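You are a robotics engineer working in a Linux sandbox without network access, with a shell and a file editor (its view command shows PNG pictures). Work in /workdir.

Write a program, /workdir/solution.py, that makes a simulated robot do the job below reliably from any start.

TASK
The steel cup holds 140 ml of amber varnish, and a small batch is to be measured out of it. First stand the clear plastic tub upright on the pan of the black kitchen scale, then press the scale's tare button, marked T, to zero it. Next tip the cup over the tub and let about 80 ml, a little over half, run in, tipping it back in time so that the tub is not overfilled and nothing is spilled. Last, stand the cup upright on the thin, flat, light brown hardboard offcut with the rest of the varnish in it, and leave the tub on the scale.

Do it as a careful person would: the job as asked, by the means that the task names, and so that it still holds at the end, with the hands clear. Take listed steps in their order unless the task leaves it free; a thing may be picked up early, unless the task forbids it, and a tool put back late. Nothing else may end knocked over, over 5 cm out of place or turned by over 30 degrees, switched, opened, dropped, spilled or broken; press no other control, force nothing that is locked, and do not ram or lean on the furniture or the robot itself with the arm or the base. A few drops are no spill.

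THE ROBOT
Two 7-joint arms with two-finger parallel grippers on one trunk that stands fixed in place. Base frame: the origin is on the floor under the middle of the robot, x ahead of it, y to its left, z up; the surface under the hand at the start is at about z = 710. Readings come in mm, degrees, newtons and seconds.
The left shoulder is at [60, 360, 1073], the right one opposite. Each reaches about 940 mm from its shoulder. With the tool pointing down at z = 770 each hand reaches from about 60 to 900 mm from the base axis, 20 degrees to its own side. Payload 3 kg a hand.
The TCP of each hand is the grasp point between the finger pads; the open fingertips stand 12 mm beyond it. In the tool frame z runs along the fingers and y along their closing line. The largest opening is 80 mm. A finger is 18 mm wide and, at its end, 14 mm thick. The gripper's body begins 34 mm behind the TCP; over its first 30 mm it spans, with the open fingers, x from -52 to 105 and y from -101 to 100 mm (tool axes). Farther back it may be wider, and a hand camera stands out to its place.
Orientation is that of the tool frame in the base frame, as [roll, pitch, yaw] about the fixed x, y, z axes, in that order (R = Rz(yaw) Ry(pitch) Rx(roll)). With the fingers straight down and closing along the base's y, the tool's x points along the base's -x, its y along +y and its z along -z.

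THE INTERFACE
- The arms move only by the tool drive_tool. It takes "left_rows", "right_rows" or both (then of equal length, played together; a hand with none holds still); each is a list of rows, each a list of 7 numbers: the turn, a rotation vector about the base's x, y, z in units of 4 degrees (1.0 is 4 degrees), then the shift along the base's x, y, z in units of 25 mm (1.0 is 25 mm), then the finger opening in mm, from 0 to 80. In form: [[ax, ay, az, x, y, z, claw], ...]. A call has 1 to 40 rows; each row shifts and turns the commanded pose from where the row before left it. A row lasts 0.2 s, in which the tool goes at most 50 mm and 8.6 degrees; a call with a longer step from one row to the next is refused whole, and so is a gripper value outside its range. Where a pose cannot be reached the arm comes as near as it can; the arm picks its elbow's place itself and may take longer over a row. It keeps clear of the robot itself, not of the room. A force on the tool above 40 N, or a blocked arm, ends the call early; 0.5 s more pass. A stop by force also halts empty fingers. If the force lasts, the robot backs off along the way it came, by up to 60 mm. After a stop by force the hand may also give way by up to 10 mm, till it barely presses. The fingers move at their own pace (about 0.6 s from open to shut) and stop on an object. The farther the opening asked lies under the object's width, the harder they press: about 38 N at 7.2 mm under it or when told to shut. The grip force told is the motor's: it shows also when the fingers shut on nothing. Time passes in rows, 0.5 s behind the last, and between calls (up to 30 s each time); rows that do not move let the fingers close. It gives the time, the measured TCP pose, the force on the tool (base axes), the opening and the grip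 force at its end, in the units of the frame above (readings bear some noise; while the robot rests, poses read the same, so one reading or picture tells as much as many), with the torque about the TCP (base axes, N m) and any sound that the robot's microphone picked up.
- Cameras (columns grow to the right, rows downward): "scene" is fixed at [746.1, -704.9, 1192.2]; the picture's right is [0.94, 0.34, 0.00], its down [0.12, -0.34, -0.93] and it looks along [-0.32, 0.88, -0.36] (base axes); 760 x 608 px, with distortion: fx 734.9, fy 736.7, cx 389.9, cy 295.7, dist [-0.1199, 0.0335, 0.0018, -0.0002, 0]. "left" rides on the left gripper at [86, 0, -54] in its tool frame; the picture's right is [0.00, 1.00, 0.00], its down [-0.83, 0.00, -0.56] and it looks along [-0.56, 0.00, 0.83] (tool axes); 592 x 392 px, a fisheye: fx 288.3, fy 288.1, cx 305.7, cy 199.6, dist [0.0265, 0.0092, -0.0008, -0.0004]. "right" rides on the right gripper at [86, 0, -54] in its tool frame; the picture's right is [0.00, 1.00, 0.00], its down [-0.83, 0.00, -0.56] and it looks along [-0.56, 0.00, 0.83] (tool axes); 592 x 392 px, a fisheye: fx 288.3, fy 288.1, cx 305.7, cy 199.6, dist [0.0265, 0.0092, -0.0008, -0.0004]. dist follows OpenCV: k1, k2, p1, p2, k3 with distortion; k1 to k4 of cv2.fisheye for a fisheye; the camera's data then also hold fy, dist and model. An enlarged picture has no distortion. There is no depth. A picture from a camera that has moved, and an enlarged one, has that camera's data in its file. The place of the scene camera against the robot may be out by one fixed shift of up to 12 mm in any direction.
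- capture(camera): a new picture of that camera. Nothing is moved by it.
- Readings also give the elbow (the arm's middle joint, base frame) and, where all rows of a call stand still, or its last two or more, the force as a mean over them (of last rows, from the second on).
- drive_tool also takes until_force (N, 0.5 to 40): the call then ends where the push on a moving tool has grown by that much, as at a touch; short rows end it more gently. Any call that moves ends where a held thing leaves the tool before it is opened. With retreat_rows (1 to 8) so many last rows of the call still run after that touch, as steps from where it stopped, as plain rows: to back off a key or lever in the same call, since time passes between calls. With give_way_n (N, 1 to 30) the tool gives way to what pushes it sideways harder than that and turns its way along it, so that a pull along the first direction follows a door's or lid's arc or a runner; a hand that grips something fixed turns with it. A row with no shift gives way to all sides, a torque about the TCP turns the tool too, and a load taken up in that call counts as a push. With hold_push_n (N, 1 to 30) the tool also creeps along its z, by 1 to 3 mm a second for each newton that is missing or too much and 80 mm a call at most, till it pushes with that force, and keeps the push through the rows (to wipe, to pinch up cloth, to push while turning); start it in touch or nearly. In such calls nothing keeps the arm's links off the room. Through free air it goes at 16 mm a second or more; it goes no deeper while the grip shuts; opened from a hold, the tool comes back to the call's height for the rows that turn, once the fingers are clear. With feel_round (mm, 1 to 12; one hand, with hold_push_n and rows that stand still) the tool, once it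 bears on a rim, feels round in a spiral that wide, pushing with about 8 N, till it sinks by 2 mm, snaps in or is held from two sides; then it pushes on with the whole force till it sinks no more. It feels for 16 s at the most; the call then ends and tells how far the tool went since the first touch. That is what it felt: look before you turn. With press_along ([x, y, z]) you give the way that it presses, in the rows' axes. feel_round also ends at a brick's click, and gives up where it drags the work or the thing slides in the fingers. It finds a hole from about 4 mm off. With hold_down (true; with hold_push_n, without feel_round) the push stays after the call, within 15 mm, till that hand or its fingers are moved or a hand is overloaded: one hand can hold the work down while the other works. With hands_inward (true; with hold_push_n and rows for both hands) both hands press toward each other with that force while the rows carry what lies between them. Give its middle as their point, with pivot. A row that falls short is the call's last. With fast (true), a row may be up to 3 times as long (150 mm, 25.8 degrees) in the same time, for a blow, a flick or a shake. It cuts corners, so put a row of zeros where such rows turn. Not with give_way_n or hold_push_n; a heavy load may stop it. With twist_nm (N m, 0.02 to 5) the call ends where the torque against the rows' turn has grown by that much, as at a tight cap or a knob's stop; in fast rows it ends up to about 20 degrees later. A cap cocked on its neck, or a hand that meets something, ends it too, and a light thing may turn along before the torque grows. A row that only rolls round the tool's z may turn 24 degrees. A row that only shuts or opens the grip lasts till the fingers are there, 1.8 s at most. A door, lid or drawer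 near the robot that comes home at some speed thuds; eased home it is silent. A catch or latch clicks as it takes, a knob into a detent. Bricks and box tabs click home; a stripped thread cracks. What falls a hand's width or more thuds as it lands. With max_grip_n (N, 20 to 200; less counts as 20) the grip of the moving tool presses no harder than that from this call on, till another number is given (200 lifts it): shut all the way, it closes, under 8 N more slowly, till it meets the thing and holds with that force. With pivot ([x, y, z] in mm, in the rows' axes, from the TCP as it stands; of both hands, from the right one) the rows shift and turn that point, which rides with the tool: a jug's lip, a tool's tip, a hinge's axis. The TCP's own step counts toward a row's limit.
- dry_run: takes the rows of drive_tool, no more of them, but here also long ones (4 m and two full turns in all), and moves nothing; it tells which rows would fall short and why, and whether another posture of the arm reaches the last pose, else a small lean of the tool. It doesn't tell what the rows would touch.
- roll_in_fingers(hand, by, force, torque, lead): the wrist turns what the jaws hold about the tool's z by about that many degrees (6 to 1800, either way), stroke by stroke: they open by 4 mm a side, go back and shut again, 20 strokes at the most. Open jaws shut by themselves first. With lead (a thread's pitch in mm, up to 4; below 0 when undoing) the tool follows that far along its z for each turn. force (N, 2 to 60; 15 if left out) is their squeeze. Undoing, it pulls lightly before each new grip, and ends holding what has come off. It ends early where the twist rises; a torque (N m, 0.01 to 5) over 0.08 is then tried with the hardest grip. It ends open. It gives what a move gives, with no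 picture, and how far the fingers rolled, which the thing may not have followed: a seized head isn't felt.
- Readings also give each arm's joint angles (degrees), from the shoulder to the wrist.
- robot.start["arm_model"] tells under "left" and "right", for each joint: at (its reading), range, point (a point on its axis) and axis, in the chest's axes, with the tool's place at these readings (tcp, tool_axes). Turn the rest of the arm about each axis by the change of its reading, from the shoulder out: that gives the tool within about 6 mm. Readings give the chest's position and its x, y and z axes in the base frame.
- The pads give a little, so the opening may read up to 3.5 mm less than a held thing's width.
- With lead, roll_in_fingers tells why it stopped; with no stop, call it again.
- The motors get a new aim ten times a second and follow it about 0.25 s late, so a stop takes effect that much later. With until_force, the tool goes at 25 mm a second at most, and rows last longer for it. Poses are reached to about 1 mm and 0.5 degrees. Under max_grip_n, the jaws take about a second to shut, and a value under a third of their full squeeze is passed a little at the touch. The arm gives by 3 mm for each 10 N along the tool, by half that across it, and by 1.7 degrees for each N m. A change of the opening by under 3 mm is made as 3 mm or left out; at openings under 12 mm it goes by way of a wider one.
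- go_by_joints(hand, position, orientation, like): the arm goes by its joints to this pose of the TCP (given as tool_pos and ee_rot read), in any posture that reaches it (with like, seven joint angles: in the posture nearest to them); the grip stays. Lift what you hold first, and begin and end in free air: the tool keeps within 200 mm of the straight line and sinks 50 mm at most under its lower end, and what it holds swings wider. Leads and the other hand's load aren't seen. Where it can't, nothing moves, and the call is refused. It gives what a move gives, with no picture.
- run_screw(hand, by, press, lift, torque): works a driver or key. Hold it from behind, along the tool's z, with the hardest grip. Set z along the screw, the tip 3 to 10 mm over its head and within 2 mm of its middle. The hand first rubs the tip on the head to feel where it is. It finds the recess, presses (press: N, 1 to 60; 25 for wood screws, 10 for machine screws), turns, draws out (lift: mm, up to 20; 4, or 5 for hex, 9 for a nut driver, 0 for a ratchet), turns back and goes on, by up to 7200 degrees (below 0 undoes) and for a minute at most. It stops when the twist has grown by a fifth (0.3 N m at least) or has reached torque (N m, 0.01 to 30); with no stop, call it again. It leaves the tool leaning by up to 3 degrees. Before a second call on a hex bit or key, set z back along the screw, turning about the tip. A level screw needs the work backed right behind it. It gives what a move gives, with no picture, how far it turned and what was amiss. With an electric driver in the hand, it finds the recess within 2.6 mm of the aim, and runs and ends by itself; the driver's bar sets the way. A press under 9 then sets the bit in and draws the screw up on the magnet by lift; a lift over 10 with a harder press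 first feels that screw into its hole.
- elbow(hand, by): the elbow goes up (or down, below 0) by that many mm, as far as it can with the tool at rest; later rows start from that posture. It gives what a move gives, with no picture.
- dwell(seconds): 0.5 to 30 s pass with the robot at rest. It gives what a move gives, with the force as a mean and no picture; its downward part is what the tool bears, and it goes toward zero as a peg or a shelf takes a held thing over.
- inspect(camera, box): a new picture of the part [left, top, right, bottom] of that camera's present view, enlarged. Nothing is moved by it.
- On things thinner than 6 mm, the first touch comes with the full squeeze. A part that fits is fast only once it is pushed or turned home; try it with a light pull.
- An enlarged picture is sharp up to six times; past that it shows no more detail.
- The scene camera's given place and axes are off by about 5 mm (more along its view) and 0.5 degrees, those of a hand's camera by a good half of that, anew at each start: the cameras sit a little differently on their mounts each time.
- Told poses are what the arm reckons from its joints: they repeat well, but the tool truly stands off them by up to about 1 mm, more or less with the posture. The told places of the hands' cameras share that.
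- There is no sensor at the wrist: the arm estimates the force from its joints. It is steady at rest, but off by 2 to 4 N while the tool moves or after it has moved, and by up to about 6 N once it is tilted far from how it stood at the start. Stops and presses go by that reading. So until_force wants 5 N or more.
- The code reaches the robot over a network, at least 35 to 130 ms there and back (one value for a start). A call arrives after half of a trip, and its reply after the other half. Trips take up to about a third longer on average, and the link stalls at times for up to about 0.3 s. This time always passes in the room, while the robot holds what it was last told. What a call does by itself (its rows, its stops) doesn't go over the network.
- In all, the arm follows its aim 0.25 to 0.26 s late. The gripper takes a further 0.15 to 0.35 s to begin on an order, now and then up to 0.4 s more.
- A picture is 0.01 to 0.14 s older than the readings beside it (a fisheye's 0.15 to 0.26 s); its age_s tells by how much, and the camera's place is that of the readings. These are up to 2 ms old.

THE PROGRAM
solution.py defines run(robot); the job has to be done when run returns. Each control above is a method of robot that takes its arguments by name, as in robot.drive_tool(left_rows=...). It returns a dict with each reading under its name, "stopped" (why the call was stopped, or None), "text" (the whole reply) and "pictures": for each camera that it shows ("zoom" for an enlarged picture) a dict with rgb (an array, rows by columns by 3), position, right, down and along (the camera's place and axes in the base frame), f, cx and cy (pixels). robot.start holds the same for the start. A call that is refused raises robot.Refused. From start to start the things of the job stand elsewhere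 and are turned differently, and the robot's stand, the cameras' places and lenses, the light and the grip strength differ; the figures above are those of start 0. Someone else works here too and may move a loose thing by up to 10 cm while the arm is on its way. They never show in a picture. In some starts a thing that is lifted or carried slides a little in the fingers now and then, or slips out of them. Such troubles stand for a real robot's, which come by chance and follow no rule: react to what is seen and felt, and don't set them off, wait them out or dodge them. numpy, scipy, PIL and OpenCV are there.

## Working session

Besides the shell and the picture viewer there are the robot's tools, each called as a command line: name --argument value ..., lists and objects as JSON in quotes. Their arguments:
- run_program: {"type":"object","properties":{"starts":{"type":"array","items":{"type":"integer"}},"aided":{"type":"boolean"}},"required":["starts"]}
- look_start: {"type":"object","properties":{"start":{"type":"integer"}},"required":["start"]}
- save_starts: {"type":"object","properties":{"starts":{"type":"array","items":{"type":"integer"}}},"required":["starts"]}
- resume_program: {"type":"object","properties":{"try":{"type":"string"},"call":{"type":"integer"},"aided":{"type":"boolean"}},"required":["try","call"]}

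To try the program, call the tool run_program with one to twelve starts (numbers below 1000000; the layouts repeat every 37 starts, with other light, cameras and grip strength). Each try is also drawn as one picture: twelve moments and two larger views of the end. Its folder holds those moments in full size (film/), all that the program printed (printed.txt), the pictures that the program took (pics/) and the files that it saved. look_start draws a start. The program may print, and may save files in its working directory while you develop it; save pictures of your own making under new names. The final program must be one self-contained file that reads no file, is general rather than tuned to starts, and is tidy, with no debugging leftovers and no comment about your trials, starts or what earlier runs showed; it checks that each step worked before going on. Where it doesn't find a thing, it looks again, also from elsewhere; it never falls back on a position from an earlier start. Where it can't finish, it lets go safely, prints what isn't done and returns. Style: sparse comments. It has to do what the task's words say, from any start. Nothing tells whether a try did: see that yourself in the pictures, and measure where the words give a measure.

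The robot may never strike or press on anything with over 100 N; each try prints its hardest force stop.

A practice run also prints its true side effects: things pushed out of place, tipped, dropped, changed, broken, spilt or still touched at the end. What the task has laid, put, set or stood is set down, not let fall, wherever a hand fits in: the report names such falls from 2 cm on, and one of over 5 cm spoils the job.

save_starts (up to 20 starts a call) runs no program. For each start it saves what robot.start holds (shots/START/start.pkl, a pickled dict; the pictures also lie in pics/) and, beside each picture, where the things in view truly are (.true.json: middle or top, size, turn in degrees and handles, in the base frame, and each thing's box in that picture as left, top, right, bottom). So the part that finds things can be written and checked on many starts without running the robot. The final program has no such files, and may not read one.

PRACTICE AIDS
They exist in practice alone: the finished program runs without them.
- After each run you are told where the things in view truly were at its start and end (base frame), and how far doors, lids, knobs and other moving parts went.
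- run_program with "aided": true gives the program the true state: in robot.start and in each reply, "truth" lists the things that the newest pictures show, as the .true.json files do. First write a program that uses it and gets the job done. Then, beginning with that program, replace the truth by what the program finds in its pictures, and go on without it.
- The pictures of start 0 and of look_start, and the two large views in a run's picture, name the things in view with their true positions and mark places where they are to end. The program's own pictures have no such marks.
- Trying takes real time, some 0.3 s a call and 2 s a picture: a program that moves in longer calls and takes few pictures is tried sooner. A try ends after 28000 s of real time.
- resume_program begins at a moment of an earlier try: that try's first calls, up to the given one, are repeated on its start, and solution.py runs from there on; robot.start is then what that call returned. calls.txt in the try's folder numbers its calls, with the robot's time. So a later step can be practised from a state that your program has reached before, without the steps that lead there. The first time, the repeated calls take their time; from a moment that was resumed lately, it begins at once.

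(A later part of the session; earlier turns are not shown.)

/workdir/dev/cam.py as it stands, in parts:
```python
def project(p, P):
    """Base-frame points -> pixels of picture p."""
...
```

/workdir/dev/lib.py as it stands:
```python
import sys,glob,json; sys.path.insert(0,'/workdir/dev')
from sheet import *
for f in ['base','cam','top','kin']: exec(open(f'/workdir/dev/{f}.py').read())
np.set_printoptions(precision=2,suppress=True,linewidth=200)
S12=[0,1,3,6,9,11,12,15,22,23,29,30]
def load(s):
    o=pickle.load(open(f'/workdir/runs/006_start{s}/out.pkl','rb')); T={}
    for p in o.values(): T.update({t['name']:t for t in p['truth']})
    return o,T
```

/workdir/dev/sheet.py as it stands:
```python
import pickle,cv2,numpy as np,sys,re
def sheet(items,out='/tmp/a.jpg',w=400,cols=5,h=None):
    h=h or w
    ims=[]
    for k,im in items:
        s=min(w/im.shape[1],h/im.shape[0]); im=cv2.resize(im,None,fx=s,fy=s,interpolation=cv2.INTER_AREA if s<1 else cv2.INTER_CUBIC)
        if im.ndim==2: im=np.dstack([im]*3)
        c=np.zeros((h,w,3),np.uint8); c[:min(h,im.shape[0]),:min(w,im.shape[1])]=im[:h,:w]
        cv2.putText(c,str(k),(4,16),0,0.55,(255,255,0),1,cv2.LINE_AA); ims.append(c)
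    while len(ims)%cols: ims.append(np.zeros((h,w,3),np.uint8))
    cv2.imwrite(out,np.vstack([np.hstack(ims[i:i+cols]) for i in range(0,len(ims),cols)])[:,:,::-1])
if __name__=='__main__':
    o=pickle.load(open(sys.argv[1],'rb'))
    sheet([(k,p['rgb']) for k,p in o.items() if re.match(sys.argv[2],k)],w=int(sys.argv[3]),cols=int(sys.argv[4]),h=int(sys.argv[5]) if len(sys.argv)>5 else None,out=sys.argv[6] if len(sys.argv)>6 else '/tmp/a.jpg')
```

View /tmp/a.jpg

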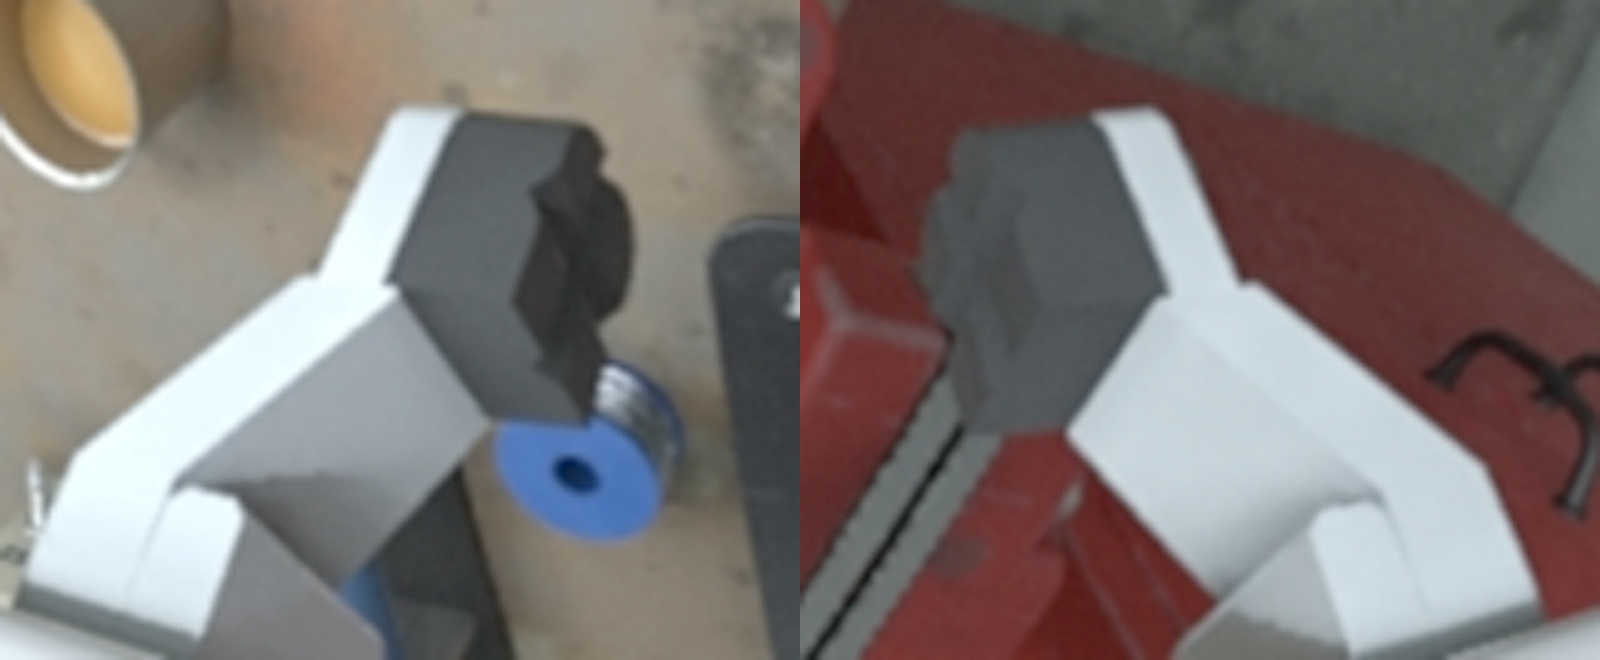

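```bash
cd /workdir; cat > /tmp/fc.py <<'E'
exec(open('/workdir/dev/lib.py').read())
from scipy.ndimage import map_coordinates
from scipy.optimize import minimize
def tool_pic(p):
    pos,R=p['tool']; q=dict(p); q['position']=R.T@(p['position']-pos)
    for k in ['right','down','along']: q[k]=R.T@p[k]
    return q
o,T=load(11); q=tool_pic(o['sl']); print(q['position'])
def bp(px,x,side):
    uv=np.array([(px[0]+.5)/5-.5+(70 if side<0 else 380-160),(px[1]+.5)/5-.5+260])
    r=least_squares(lambda v: project(q,np.array([x,v[0],v[1]]))-uv,[45*side,0]); return r.x
for n,l,r,x in [('pad top',(463,115),(1093,120),9),('pad low',(387,280),(1170,288),9),('shank top',(395,115),(1165,115),9),('shank low',(320,275),(1242,282),9),('tip in',(580,127),(962,132),9),('diag0',(303,279),(1255,284),10),('diag1',(77,455),(1483,467),10),('rear0',(398,295),(1160,300),9),('rear1',(487,418),(1068,432),-9),('back',(345,585),(1228,598),-10)]:
    a,b=bp(l,x,-1),bp(r,x,1); print(n,x,a,b,'->',round((b[0]-a[0])/2,1),round((a[1]+b[1])/2,1))
E
python3 /tmp/fc.py
```

```text
[ 86.59   0.07 -54.73]
pad top 9 [-52.45   6.12] [47.07  6.  ] -> 49.8 6.1
pad low 9 [-52.9   -8.68] [47.9  -8.77] -> 50.4 -8.7
shank top 9 [-58.08   5.5 ] [52.98  5.84] -> 55.5 5.7
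shank low 9 [-58.19  -9.08] [53.37 -9.09] -> 55.8 -9.1
tip in 9 [-42.84   5.93] [36.78  5.85] -> 39.8 5.9
diag0 10 [-58.62 -10.19] [53.59 -9.99] -> 56.1 -10.1
diag1 10 [-69.92 -26.52] [ 64.66 -26.34] -> 67.3 -26.4
rear0 9 [-51.62  -9.72] [46.85 -9.58] -> 49.2 -9.6
rear1 -9 [-52.09  -9.09] [46.4 -9.6] -> 49.2 -9.3
back -10 [-59.69 -24.18] [ 55.47 -24.48] -> 57.6 -24.3
```

```bash
cd /workdir; cat > dev/edge.py <<'E'
from scipy.ndimage import map_coordinates
from scipy.optimize import minimize
from scipy.signal import fftconvolve

def edge_field(rgb, blur, power):
    """Colour edges as complex numbers: twice the gradient's angle, and a length that saturates by `power`."""
    tone = np.log(cv2.GaussianBlur(rgb.astype(np.float32), (0, 0), blur) + 12)
    tone = 2.5 * tone - 1.5 * tone.mean(-1, keepdims=True)
    g = (cv2.Sobel(tone, -1, 1, 0) + 1j * cv2.Sobel(tone, -1, 0, 1)) * (blur / 0.25)
    return (g * g).mean(-1) / ((np.abs(g) ** 2).mean(-1) + 1) ** power

def edge_fit(p, field, lines):
    """How well polylines [..., n, 3] lie along the edges of picture p."""
    uv = project(p, lines)
    w = uv[..., 0] + 1j * uv[..., 1]
    mid, way = (w[..., 1:] + w[..., :-1]) / 2, np.exp(2j * np.angle(np.diff(w)))
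    return -(map_coordinates(field, [mid.imag, mid.real], order=1) / way).real

def climb(score, start, step):
    start = np.array(start, float)
    simplex = np.vstack([start, start + np.diag(np.broadcast_to(step, start.shape))])
    best = minimize(lambda v: -score(v), start, method='Nelder-Mead', options={'initial_simplex': simplex, 'xatol': 0.03, 'fatol': 1e-3})
    return best.x, -best.fun
E
cat >> dev/lib.py <<'E'
exec(open('/workdir/dev/edge.py').read())
def tool_pic(p):
    pos,R=p['tool']; q=dict(p); q['position']=R.T@(p['position']-pos)
    for k in ['right','down','along']: q[k]=R.T@p[k]
    return q
E
cat > /tmp/fc.py <<'E'
exec(open('/workdir/dev/lib.py').read())
F=np.array([[(9,49.9,5),(9,50.3,-8)],[(9,55.5,5),(9,55.8,-8)],[(9,42,6.3),(9,54,6.3)],[(10,57,-11.4),(10,66.5,-25.2)],[(8,49.2,-9.5),(-8,49.2,-9.3)],[(-9,50.2,-11),(-10,56.8,-23)]])
def lines(F):
    L=np.linspace(F[:,0],F[:,1],10,axis=1); return np.concatenate([L,L*[1,-1,1]])
def calib(qs,F):
    L=lines(F); q=qs[0]; A=np.array([q['right'],q['down'],q['along']])
    f=sum(edge_field(x['rgb'],2.0,0.9) for x in qs)/len(qs)
    G=np.stack(np.meshgrid(*[np.arange(-9,9.1,1.)]*2,np.arange(-6,6.1,2.)),-1).reshape(-1,3)@A
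    sc=edge_fit(q,f,L+G[:,None,None]).mean((1,2)); v=G[sc.argmax()]
    f=sum(edge_field(x['rgb'],1.0,0.75) for x in qs)/len(qs)
    v,s=climb(lambda v: edge_fit(q,f,L+v).mean(),v,0.6)
    return v,sc.max(),s,f,q
D=[]
for s in S12:
    o,T=load(s)
    for ks in (['sl','obsl','cup','off'],['sr','scale','obsr']):
        qs=[tool_pic(o[k]) for k in ks]
        D.append((s,qs))
for it in range(2):
    res=[calib(qs,F) for s,qs in D]
    m=np.mean([r[0] for r in res],0); print('mean',m,'sd',np.std([r[0] for r in res],0))
    for i in range(len(F)):
        def sc(d):
            G=F.copy(); G[i,:,1:]+=d.reshape(2,2)
            L=lines(G[i:i+1]); return np.mean([edge_fit(r[4],r[3],L+r[0]).mean() for r in res])-0.05*(d**2).sum()
        d,_=climb(sc,np.zeros(4),0.3); F[i,:,1:]+=d.reshape(2,2)
    F=F+m*[1,0,1]
print(np.round(F,1).tolist())
res=[calib(qs,F) for s,qs in D]
for (s,qs),r in zip(D,res):
    print(s,r[0],round(r[1],2),round(r[2],2),[calib([q],F)[0]-r[0] for q in qs[:2]],qs[0]['position']-qs[1]['position'])
pickle.dump({(s,i%2):r[0] for i,((s,qs),r) in enumerate(zip(D,res))},open('/tmp/cal.pkl','wb'))
E
time python3 /tmp/fc.py
```

```text
mean [-1.32 -0.41  4.11] sd [2.8  1.94 3.09]
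mean [-0.26 -0.22  0.18] sd [2.4  2.27 2.76]
[[[7.4, 50.2, 9.2], [7.4, 50.2, -3.6]], [[7.4, 55.7, 8.9], [7.4, 55.7, -3.7]], [[7.4, 41.7, 10.2], [7.4, 54.4, 11.0]], [[8.4, 57.1, -7.0], [8.4, 66.5, -20.9]], [[6.4, 49.1, -5.2], [-9.6, 49.4, -4.8]], [[-10.6, 49.6, -7.0], [-11.6, 56.5, -19.1]]]
0 [ 2.87  1.22 -4.06] 1.47 2.75 [array([-0.03, -0.01, -0.04]), array([0.44, 0.34, 0.91])] [-0.66 -0.23 -1.25]
0 [-0.53  0.02 -2.83] 0.95 1.67 [array([-0.05,  0.  , -0.04]), array([ 0.49, -0.49,  0.62])] [-0.64  0.45 -0.79]
1 [ 0.93  1.84 -3.11] 1.46 2.84 [array([-0.01, -0.04,  0.04]), array([ 0.44, -0.38,  0.47])] [-0.43  0.34 -0.7 ]
1 [ 2.57 -0.69 -0.88] 0.85 1.56 [array([ 0.04,  0.04, -0.06]), array([-0.61, -0.34,  0.98])] [ 0.65  0.3  -0.81]
3 [ 1.11  5.61 -3.61] 0.97 1.65 [array([-0.07,  0.06,  0.12]), array([-0.72, -0.35,  0.51])] [ 0.69  0.65 -0.93]
3 [-5.16  4.09  1.6 ] 1.04 1.89 [array([-0.  ,  0.01, -0.01]), array([ 0.43, -0.52,  0.37])] [-0.56  0.32 -0.61]
6 [-3.95 -4.31  4.07] 1.46 2.79 [array([ 0.04,  0.  , -0.04]), array([ 0.96,  0.12, -0.07])] [-0.97 -0.29  0.03]
6 [ 0.03 -0.37 -0.28] 0.99 1.7 [array([-0.  ,  0.04, -0.03]), array([ 0.04,  0.13, -0.13])] [-0.05 -0.14  0.08]
9 [-2.9  -0.79  3.43] 1.46 2.88 [array([-0.03, -0.04,  0.07]), array([ 0.35, -0.45,  0.46])] [-0.42  0.63 -0.54]
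9 [-0.12 -2.29 -1.21] 0.89 1.74 [array([-0.02, -0.02, -0.06]), array([-0.32, -0.32,  0.08])] [ 0.16  0.18 -0.23]
11 [ 1.82 -2.66 -4.2 ] 1.49 2.79 [array([-0.04, -0.01, -0.02]), array([ 0.08, -0.44,  0.14])] [-0.1   0.71 -0.29]
11 [ 1.12 -0.64 -0.91] 0.9 1.73 [array([-0.01, -0.01,  0.  ]), array([ 0.15,  0.16, -0.2 ])] [-0.37 -0.27  0.08]
12 [ 3.74 -1.07 -1.59] 1.44 2.56 [array([-0.05,  0.03,  0.02]), array([ 1.54, -0.48,  0.61])] [-1.56  0.79 -0.6 ]
12 [ 2.84 -0.72 -1.54] 0.87 1.57 [array([ 0.03,  0.02, -0.04]), array([ 1.18,  1.01, -1.64])] [-1.55 -0.72  1.17]
15 [ 3.29 -4.77 -0.77] 1.48 2.9 [array([ 0.02, -0.  , -0.02]), array([-0.2 ,  0.03,  0.47])] [-0.07  0.02 -1.02]
15 [-0.88 -0.92  2.1 ] 0.97 1.72 [array([ 0.  , -0.03, -0.06]), array([-0.24, -0.37, -1.3 ])] [0.23 0.17 1.16]
22 [-3.91  1.51  2.88] 1.41 2.8 [array([ 0.02, -0.02, -0.01]), array([0.42, 0.87, 1.45])] [-0.41 -0.81 -1.48]
22 [ 1.03  1.16 -2.76] 0.93 1.75 [array([-0.03,  0.04,  0.05]), array([ 0.95, -1.52,  0.91])] [-0.97  1.4  -1.07]
23 [-1.08 -1.13  1.29] 1.52 2.89 [array([0.02, 0.01, 0.02]), array([0.61, 0.03, 0.13])] [-0.77 -0.11 -0.54]
23 [-0.18 -2.24 -0.47] 0.91 1.71 [array([-0.05,  0.01, -0.07]), array([-0.7 ,  0.53,  0.43])] [ 0.78 -0.31 -0.25]
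29 [ 2.36 -0.31  2.36] 1.42 2.81 [array([-0.  ,  0.07, -0.02]), array([ 0.68,  0.22, -0.37])] [-0.69 -0.14  0.31]
29 [-1.08  0.    5.95] 0.9 1.55 [array([-0.07,  0.02,  0.13]), array([ 0.25, -0.33,  0.34])] [-0.47 -0.09 -0.47]
30 [-2.49  0.05  0.7 ] 1.46 2.8 [array([ 0.  , -0.02, -0.04]), array([ 0.05, -0.35, -0.1 ])] [-0.16  0.54 -0.2 ]
30 [-1.48  2.01  3.82] 1.05 1.81 [array([0.03, 0.01, 0.06]), array([ 0.08, -0.55, -0.55])] [-0.11  0.53  0.46]
real	0m27.330s
user	0m25.712s
sys	0m1.685s
```

```bash
cd /workdir; ls dev runs; for f in base cam top edge lib; do echo "=== $f"; cat dev/$f.py; done
```

```text
dev:
base.py
cam.py
e1.py
e2.py
e3.py
e4.py
edge.py
kin.py
lib.py
sheet.py
top.py

runs:
003_start0
004_start7
005_start7
006_start0
006_start1
006_start11
006_start12
006_start15
006_start22
006_start23
006_start29
006_start3
006_start30
006_start6
006_start9
=== base
import numpy as np, cv2, pickle, time
from scipy.spatial.transform import Rotation as Rot

def rot(axis, deg):
    return Rot.from_euler(axis, deg, degrees=True).as_matrix()

def tool_axes(heading, lean=0.0, bank=0.0):
    """Fingers down, camera on the side of `heading`; `lean` swings the fingertips toward the camera's side."""
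    return rot('z', heading) @ rot('y', -lean) @ rot('x', 180 + bank)

class Arm:
    def __init__(s, robot, hand):
        s.r, s.h = robot, hand
        s.last = robot.start
        s.claw = 80.0
    @property
    def pos(s): return np.array(s.last[s.h + '_tool_pos'], float)
    @property
    def R(s): return Rot.from_euler('xyz', s.last[s.h + '_ee_rot'], degrees=True).as_matrix()
    def rows(s, pos, R, speed=200, turn=40, claw=None):
        d = np.array(pos, float) - s.pos
        w = Rot.from_matrix(R @ s.R.T).as_rotvec(degrees=True)
        n = int(max(1, np.ceil(max(np.linalg.norm(d) / speed, np.linalg.norm(w) / turn) / 0.2)))
        if claw is not None: s.claw = claw
        return [[*map(float, w / n / 4), *map(float, d / n / 25), float(s.claw)]] * n
    def go(s, pos, R=None, speed=200, turn=40, claw=None, **kw):
        rows = s.rows(pos, s.R if R is None else R, speed, turn, claw)
        for i in range(0, len(rows), 40):
            s.last = s.r.drive_tool(**{s.h + '_rows': rows[i:i + 40]}, **kw)
            if s.last['stopped']: print('STOP', s.last['stopped']); break
        return s.last
=== cam
def project(p, P):
    """Base-frame points -> pixels of picture p."""
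    d = np.asarray(P, float) - p['position']
    x, y, z = d @ p['right'], d @ p['down'], d @ p['along']
    k = p.get('dist')
    if p.get('model') == 'fisheye':
        r = np.hypot(x, y) + 1e-9
        t = np.arctan2(r, z)
        s = t * (1 + k[0] * t**2 + k[1] * t**4 + k[2] * t**6 + k[3] * t**8) / r
        a, b = x * s, y * s
    else:
        z = np.maximum(z, 1e-3)
        a, b = x / z, y / z
        if k is not None:
            r2 = np.minimum(a * a + b * b, 1.2)
            s = 1 + k[0] * r2 + k[1] * r2**2 + k[4] * r2**3
            a, b = (a * s + 2 * k[2] * a * b + k[3] * (r2 + 2 * a * a),
                    b * s + k[2] * (r2 + 2 * b * b) + 2 * k[3] * a * b)
    return np.stack([p['cx'] + p['f'] * a, p['cy'] + p.get('fy', p['f']) * b], -1)

def ring(c, r, z, n=72):
    t = np.linspace(0, 2*np.pi, n, endpoint=False)
    return np.stack([c[0]+r*np.cos(t), c[1]+r*np.sin(t), np.full(n, float(z))], -1)
=== top
def grid(centre, z, half, step, yaw=0.0):
    """Points of a level plane: rows run along its x, columns along its y."""
    hx, hy = np.broadcast_to(half, 2)
    a, b = np.meshgrid(np.arange(-hx, hx + 1e-6, step), np.arange(-hy, hy + 1e-6, step), indexing='ij')
    c, s = np.cos(np.radians(yaw)), np.sin(np.radians(yaw))
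    return np.stack([centre[0] + c * a - s * b, centre[1] + s * a + c * b, np.full_like(a, z)], -1)

def sample(p, points, image=None):
    uv = project(p, points).astype(np.float32)
    return cv2.remap(p['rgb'] if image is None else image, uv[..., 0], uv[..., 1], cv2.INTER_LINEAR)
=== edge
from scipy.ndimage import map_coordinates
from scipy.optimize import minimize
from scipy.signal import fftconvolve

def edge_field(rgb, blur, power):
    """Colour edges as complex numbers: twice the gradient's angle, and a length that saturates by `power`."""
    tone = np.log(cv2.GaussianBlur(rgb.astype(np.float32), (0, 0), blur) + 12)
    tone = 2.5 * tone - 1.5 * tone.mean(-1, keepdims=True)
    g = (cv2.Sobel(tone, -1, 1, 0) + 1j * cv2.Sobel(tone, -1, 0, 1)) * (blur / 0.25)
    return (g * g).mean(-1) / ((np.abs(g) ** 2).mean(-1) + 1) ** power

def edge_fit(p, field, lines):
    """How well polylines [..., n, 3] lie along the edges of picture p."""
    uv = project(p, lines)
    w = uv[..., 0] + 1j * uv[..., 1]
    mid, way = (w[..., 1:] + w[..., :-1]) / 2, np.exp(2j * np.angle(np.diff(w)))
    return -(map_coordinates(field, [mid.imag, mid.real], order=1) / way).real

def climb(score, start, step):
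    start = np.array(start, float)
    simplex = np.vstack([start, start + np.diag(np.broadcast_to(step, start.shape))])
    best = minimize(lambda v: -score(v), start, method='Nelder-Mead', options={'initial_simplex': simplex, 'xatol': 0.03, 'fatol': 1e-3})
    return best.x, -best.fun
=== lib
import sys,glob,json; sys.path.insert(0,'/workdir/dev')
from sheet import *
for f in ['base','cam','top','kin']: exec(open(f'/workdir/dev/{f}.py').read())
np.set_printoptions(precision=2,suppress=True,linewidth=200)
S12=[0,1,3,6,9,11,12,15,22,23,29,30]
def load(s):
    o=pickle.load(open(f'/workdir/runs/006_start{s}/out.pkl','rb')); T={}
    for p in o.values(): T.update({t['name']:t for t in p['truth']})
    return o,T
exec(open('/workdir/dev/edge.py').read())
def tool_pic(p):
    pos,R=p['tool']; q=dict(p); q['position']=R.T@(p['position']-pos)
    for k in ['right','down','along']: q[k]=R.T@p[k]
    return q
```

```bash
cd /workdir; cat dev/e3.py; echo ======; cat dev/e4.py; echo =====; cat /tmp/fc.py; echo ====; cat dev/kin.py; cat dev/sheet.py
```

```text
def tr(r,*names):
    for t in r['truth']:
        if any(n in t['name'] for n in names): print('   ',[v for k,v in t.items() if k not in('box','size')])
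def st(tag,a):
    r=a.last; h=a.h
    print(tag,'t',r['clock'],r[h+'_tool_pos'],r[h+'_ee_rot'],'F',r[h+'_contact_force'],'T',r[h+'_torque'],'w',r[h+'_width'],r[h+'_grasp_force'],'q',r[h+'_joint angles'],r['stopped'])
def u(deg): return np.array([np.cos(np.radians(deg)),np.sin(np.radians(deg)),0.])
def run(robot):
    T={t['name']:t for t in robot.start['truth']}
    L,R=Arm(robot,'left'),Arm(robot,'right')
    out={}
    def zoom(tag,cam,P,half):
        p=robot.capture(camera=cam)['pictures'][cam]
        q=project(p,P); H,W=p['rgb'].shape[:2]
        b=[max(0,q[0]-half),max(0,q[1]-half),min(W,q[0]+half),min(H,q[1]+half)]
        r=robot.inspect(camera=cam,box=[int(v) for v in b]); out[tag]=r['pictures']['zoom']; return r
    Z=np.array([0,0,1.])
    tub=np.array(T['clear plastic tub']['centre']); tub[2]=0
    cup=np.array(T['steel varnish cup']['centre']); cup[2]=0
    pan=np.array(T['kitchen scale pan']['top']); pan[2]=0
    btn=np.array(T['kitchen scale tare button']['centre']); btn[2]=0
    off=np.array(T['hardboard offcut']['centre']); off[2]=0
    side=240
    Rg=tool_axes(side-90,0,-7)
    print(Rg[:,2],u(side))
    g=tub+44*u(side)+742*Z
    R.go(g-70*Rg[:,2],Rg,claw=30); st('above',R)
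    R.go(g,Rg,speed=80); st('down',R)
    zoom('t0','scene',g,70)
    R.last=robot.drive_tool(right_rows=[[0,0,0,0,0,0,0]]*3,max_grip_n=20); R.claw=0; st('grip',R); tr(R.last,'tub')
    tr(zoom('t1','scene',g,70),'tub')
    R.go(g+90*Z,Rg,speed=100); st('lift',R)
    tr(zoom('t2','scene',g+90*Z,70),'tub')
    out['t3']=robot.capture(camera='right')['pictures']['right']
    side=215
    Rg=tool_axes(side-90,0,-7)
    g=pan+44*u(side)+(742+18)*Z
    R.go(g+72*Z,Rg); st('over',R)
    R.go(g+15*Z,Rg); st('over',R);  tr(zoom('t4','scene',g,90),'tub')
    R.go(g-3*Z,Rg,until_force=5); st('set',R); tr(zoom('t5','scene',g,90),'tub')
    R.last=robot.drive_tool(right_rows=[[0,0,0,0,0,0,30]]*3); R.claw=30
    R.go(g-80*Rg[:,2],Rg); st('up',R); tr(zoom('t6','scene',g,90),'tub')
    Rb=tool_axes(180,0)
    R.go(btn+820*Z,Rb,claw=0); R.go(btn+752*Z,Rb); st('btn',R)
    zoom('b0','right',btn+728*Z+[0,40,0],120)
    R.go(btn+736*Z,Rb,until_force=6); st('press',R); tr(R.last,'tare')
    R.go(btn+820*Z,Rb); st('up',R)
    zoom('b1','right',btn+728*Z+[0,40,0],120)
    R.go([450,-300,1000],Rb,claw=80)
    for attempt in range(3):
        T={t['name']:t for t in robot.capture(camera='scene')['truth']}
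        cup=np.array(T['steel varnish cup']['centre']); cup[2]=0
        H=np.degrees(np.arctan2(cup[1]-360,cup[0]-60))-78
        Rc=tool_axes(H,40)
        g=cup+757*Z-3*Rc[:,2]
        L.go(g-150*Rc[:,2],Rc,claw=80); L.go(g-80*Rc[:,2],Rc); st('pre',L)
        out['c0']=robot.capture(camera='left')['pictures']['left']
        L.go(g,Rc,speed=60); st('at',L)
        tr(zoom('c2','scene',g,70),'cup')
        L.last=robot.drive_tool(left_rows=[[0,0,0,0,0,0,0]]*3,max_grip_n=60); L.claw=0; st('grip',L); tr(L.last,'cup')
        for k in range(1,6):
            L.go(g+20*k*Z,Rc,speed=60); st('lift',L); tr(L.last,'cup')
            if L.last['stopped']: break
        tr(zoom('c3','scene',g+100*Z,70),'cup')
        out['c4']=robot.capture(camera='left')['pictures']['left']
        if L.last['left_width']>50: break
    lip=Rc.T@(cup+35.5*u(H)+773*Z-g)
    H=np.degrees(np.arctan2(pan[1]-360,pan[0]-60))-78
    def pose(th,z):
        Rp=tool_axes(H,40-th); return pan-15*u(H)+z*Z-Rp@lip,Rp
    disp=btn+[0,55,728]
    L.go(*pose(0,860),speed=80,turn=20); st('over',L)
    out['p0']=robot.capture(camera='left')['pictures']['left']
    for th in [10,20,25,28,31,34,37,40,43,46,49,52]:
        z=772+8+63*np.cos(np.radians(th))*max(0,1-th/70)+8
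        L.go(*pose(th,z),speed=60,turn=10); st('tilt %d'%th,L)
        for k in range(3):
            r=zoom('d%02d_%d'%(th,k),'left',disp,70)
        tr(r,'cup','tub')
        out['l%02d'%th]=robot.capture(camera='left')['pictures']['left']
        zoom('s%02d'%th,'scene',pan+780*Z,90)
    L.go(*pose(20,835),speed=60,turn=20); L.go(*pose(0,860),speed=60,turn=20)
    zoom('d99_0','left',disp,70)
    Rp=tool_axes(np.degrees(np.arctan2(off[1]-360,off[0]-60))-90,40)
    g=off+760*Z-3*Rp[:,2]
    L.go(g+90*Z,Rp,speed=100,turn=25); st('off',L)
    L.go(g+10*Z,Rp,speed=80); L.go(g-5*Z,Rp,until_force=5); st('set',L)
    L.last=robot.drive_tool(left_rows=[[0,0,0,0,0,0,80]]*3); L.claw=80
    L.go(g-100*Rp[:,2],Rp,speed=80); st('away',L)
    tr(zoom('e','scene',g,70),'cup')
    pickle.dump(out,open('out.pkl','wb'))
======
def u(deg): return np.array([np.cos(np.radians(deg)),np.sin(np.radians(deg)),0.])
Z=np.array([0,0,1.])
def run(robot):
    T={t['name']:t for t in robot.start['truth']}
    L,R=Arm(robot,'left'),Arm(robot,'right')
    out={}
    def cap(tag,cam):
        r=robot.capture(camera=cam); p=r['pictures'][cam]; p['truth']=r['truth']; p['tool']=({'left':L,'right':R}[cam].pos,{'left':L,'right':R}[cam].R); out[tag]=p; return p
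    def zoom(tag,cam,p,P,half):
        q=project(p,P); H,W=p['rgb'].shape[:2]
        b=[max(0,q[0]-half),max(0,q[1]-half),min(W,q[0]+half),min(H,q[1]+half)]
        r=robot.inspect(camera=cam,box=[int(v) for v in b]); out[tag]=r['pictures']['zoom']; out[tag]['truth']=r['truth']; return r
    def cam_at(a,pos,Rm): a.go(np.array(pos)-Rm@[86,0,-54],Rm,speed=240,turn=42)
    for h in ['left','right']:
        out['start_'+h]=dict(robot.start['pictures'][h],truth=robot.start['truth'])
    cam_at(L,[380,170,1090],tool_axes(180,25)); cam_at(R,[500,-190,1090],tool_axes(180,25))
    cap('sl','left'); cap('sr','right')
    for p in out.values(): T.update({t['name']:t for t in p['truth']})
    tub=np.array(T['clear plastic tub']['centre']); tub[2]=0
    cup=np.array(T['steel varnish cup']['centre']); cup[2]=0
    btn=np.array(T['kitchen scale tare button']['centre']); btn[2]=0
    off=np.array(T['hardboard offcut']['centre']); off[2]=0
    disp=btn+[0,55,728]
    cam_at(L,[380,330,1090],tool_axes(180,10))
    p=cap('obsl','left'); zoom('obslz','left',p,disp,50)
    cam_at(R,disp+[-70,-40,220],tool_axes(180,5))
    p=cap('scale','right')
    side=230
    Rg=tool_axes(side-90,0,-7); g=tub+44*u(side)+742*Z
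    R.go(g-110*Rg[:,2],Rg,claw=36,speed=240,turn=42); cap('tub','right')
    cam_at(R,disp+[-220,-220,250],tool_axes(225,-10))
    p=cap('obsr','right'); zoom('obsrz','right',p,disp,50)
    R.go([400,-380,1000],tool_axes(180,0),speed=240,turn=42)
    H=np.degrees(np.arctan2(cup[1]-360,cup[0]-60))-78
    Rc=tool_axes(H,40); g=cup+757*Z-3*Rc[:,2]
    L.go(g-90*Rc[:,2]+20*Z,Rc,speed=240,turn=42); cap('cup','left')
    cam_at(L,off+[20,0,1000],tool_axes(200,25)); cap('off','left')
    pickle.dump(out,open('out.pkl','wb'))
=====
exec(open('/workdir/dev/lib.py').read())
F=np.array([[(9,49.9,5),(9,50.3,-8)],[(9,55.5,5),(9,55.8,-8)],[(9,42,6.3),(9,54,6.3)],[(10,57,-11.4),(10,66.5,-25.2)],[(8,49.2,-9.5),(-8,49.2,-9.3)],[(-9,50.2,-11),(-10,56.8,-23)]])
def lines(F):
    L=np.linspace(F[:,0],F[:,1],10,axis=1); return np.concatenate([L,L*[1,-1,1]])
def calib(qs,F):
    L=lines(F); q=qs[0]; A=np.array([q['right'],q['down'],q['along']])
    f=sum(edge_field(x['rgb'],2.0,0.9) for x in qs)/len(qs)
    G=np.stack(np.meshgrid(*[np.arange(-9,9.1,1.)]*2,np.arange(-6,6.1,2.)),-1).reshape(-1,3)@A
    sc=edge_fit(q,f,L+G[:,None,None]).mean((1,2)); v=G[sc.argmax()]
    f=sum(edge_field(x['rgb'],1.0,0.75) for x in qs)/len(qs)
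    v,s=climb(lambda v: edge_fit(q,f,L+v).mean(),v,0.6)
    return v,sc.max(),s,f,q
D=[]
for s in S12:
    o,T=load(s)
    for ks in (['sl','obsl','cup','off'],['sr','scale','obsr']):
        qs=[tool_pic(o[k]) for k in ks]
        D.append((s,qs))
for it in range(2):
    res=[calib(qs,F) for s,qs in D]
    m=np.mean([r[0] for r in res],0); print('mean',m,'sd',np.std([r[0] for r in res],0))
    for i in range(len(F)):
        def sc(d):
            G=F.copy(); G[i,:,1:]+=d.reshape(2,2)
            L=lines(G[i:i+1]); return np.mean([edge_fit(r[4],r[3],L+r[0]).mean() for r in res])-0.05*(d**2).sum()
        d,_=climb(sc,np.zeros(4),0.3); F[i,:,1:]+=d.reshape(2,2)
    F=F+m*[1,0,1]
print(np.round(F,1).tolist())
res=[calib(qs,F) for s,qs in D]
for (s,qs),r in zip(D,res):
    print(s,r[0],round(r[1],2),round(r[2],2),[calib([q],F)[0]-r[0] for q in qs[:2]],qs[0]['position']-qs[1]['position'])
pickle.dump({(s,i%2):r[0] for i,((s,qs),r) in enumerate(zip(D,res))},open('/tmp/cal.pkl','wb'))
====
from scipy.optimize import least_squares
class Kin:
    def __init__(s, start, hand):
        m = start['arm_model'][hand]
        A, o = np.array(start['chest axes'], float).T, np.array(start['chest position'], float)
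        s.at, s.range = np.array(m['at']), np.array(m['range'])
        s.pt, s.ax = np.array(m['point']) @ A.T + o, np.array(m['axis']) @ A.T
        s.ax /= np.linalg.norm(s.ax,axis=1)[:,None]
        s.tcp, s.R = A @ m['tcp'] + o, A @ np.array(m['tool_axes']).T
    def fk(s, q):
        turns = Rot.from_rotvec(s.ax * (np.asarray(q) - s.at)[:, None], degrees=True).as_matrix()
        R, t, pts, axes = np.eye(3), np.zeros(3), [], []
        for M, p, a in zip(turns, s.pt, s.ax):
            pts.append(R @ p + t); axes.append(R @ a)
            t = t + R @ (p - M @ p); R = R @ M
        return R @ s.tcp + t, R @ s.R, np.array(pts), np.array(axes)
    def ik(s, pos, R, q0, w=0.02):
        def f(q):
            p, M, _, _ = s.fk(q)
            mid=s.range.mean(1); half=(s.range[:,1]-s.range[:,0])/2
            return np.r_[p - pos, 5*Rot.from_matrix(M @ R.T).as_rotvec(degrees=True), w*50*((q-mid)/half)**3, w*0.3*q[2]]
        r = least_squares(f, np.clip(q0, s.range[:,0]+1, s.range[:,1]-1), bounds=(s.range[:,0], s.range[:,1]))
        return r.x, np.linalg.norm(r.fun[:6])
import pickle,cv2,numpy as np,sys,re
def sheet(items,out='/tmp/a.jpg',w=400,cols=5,h=None):
    h=h or w
    ims=[]
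    for k,im in items:
        s=min(w/im.shape[1],h/im.shape[0]); im=cv2.resize(im,None,fx=s,fy=s,interpolation=cv2.INTER_AREA if s<1 else cv2.INTER_CUBIC)
        if im.ndim==2: im=np.dstack([im]*3)
        c=np.zeros((h,w,3),np.uint8); c[:min(h,im.shape[0]),:min(w,im.shape[1])]=im[:h,:w]
        cv2.putText(c,str(k),(4,16),0,0.55,(255,255,0),1,cv2.LINE_AA); ims.append(c)
    while len(ims)%cols: ims.append(np.zeros((h,w,3),np.uint8))
    cv2.imwrite(out,np.vstack([np.hstack(ims[i:i+cols]) for i in range(0,len(ims),cols)])[:,:,::-1])
if __name__=='__main__':
    o=pickle.load(open(sys.argv[1],'rb'))
    sheet([(k,p['rgb']) for k,p in o.items() if re.match(sys.argv[2],k)],w=int(sys.argv[3]),cols=int(sys.argv[4]),h=int(sys.argv[5]) if len(sys.argv)>5 else None,out=sys.argv[6] if len(sys.argv)>6 else '/tmp/a.jpg')
```

```bash
cd /workdir; python3 dev/sheet.py runs/006_start3/out.pkl '.*' 480 4 320; ls runs/006_start3
```

```text
calls.txt
film
film.png
out.pkl
pics
printed.txt
solution.py
```

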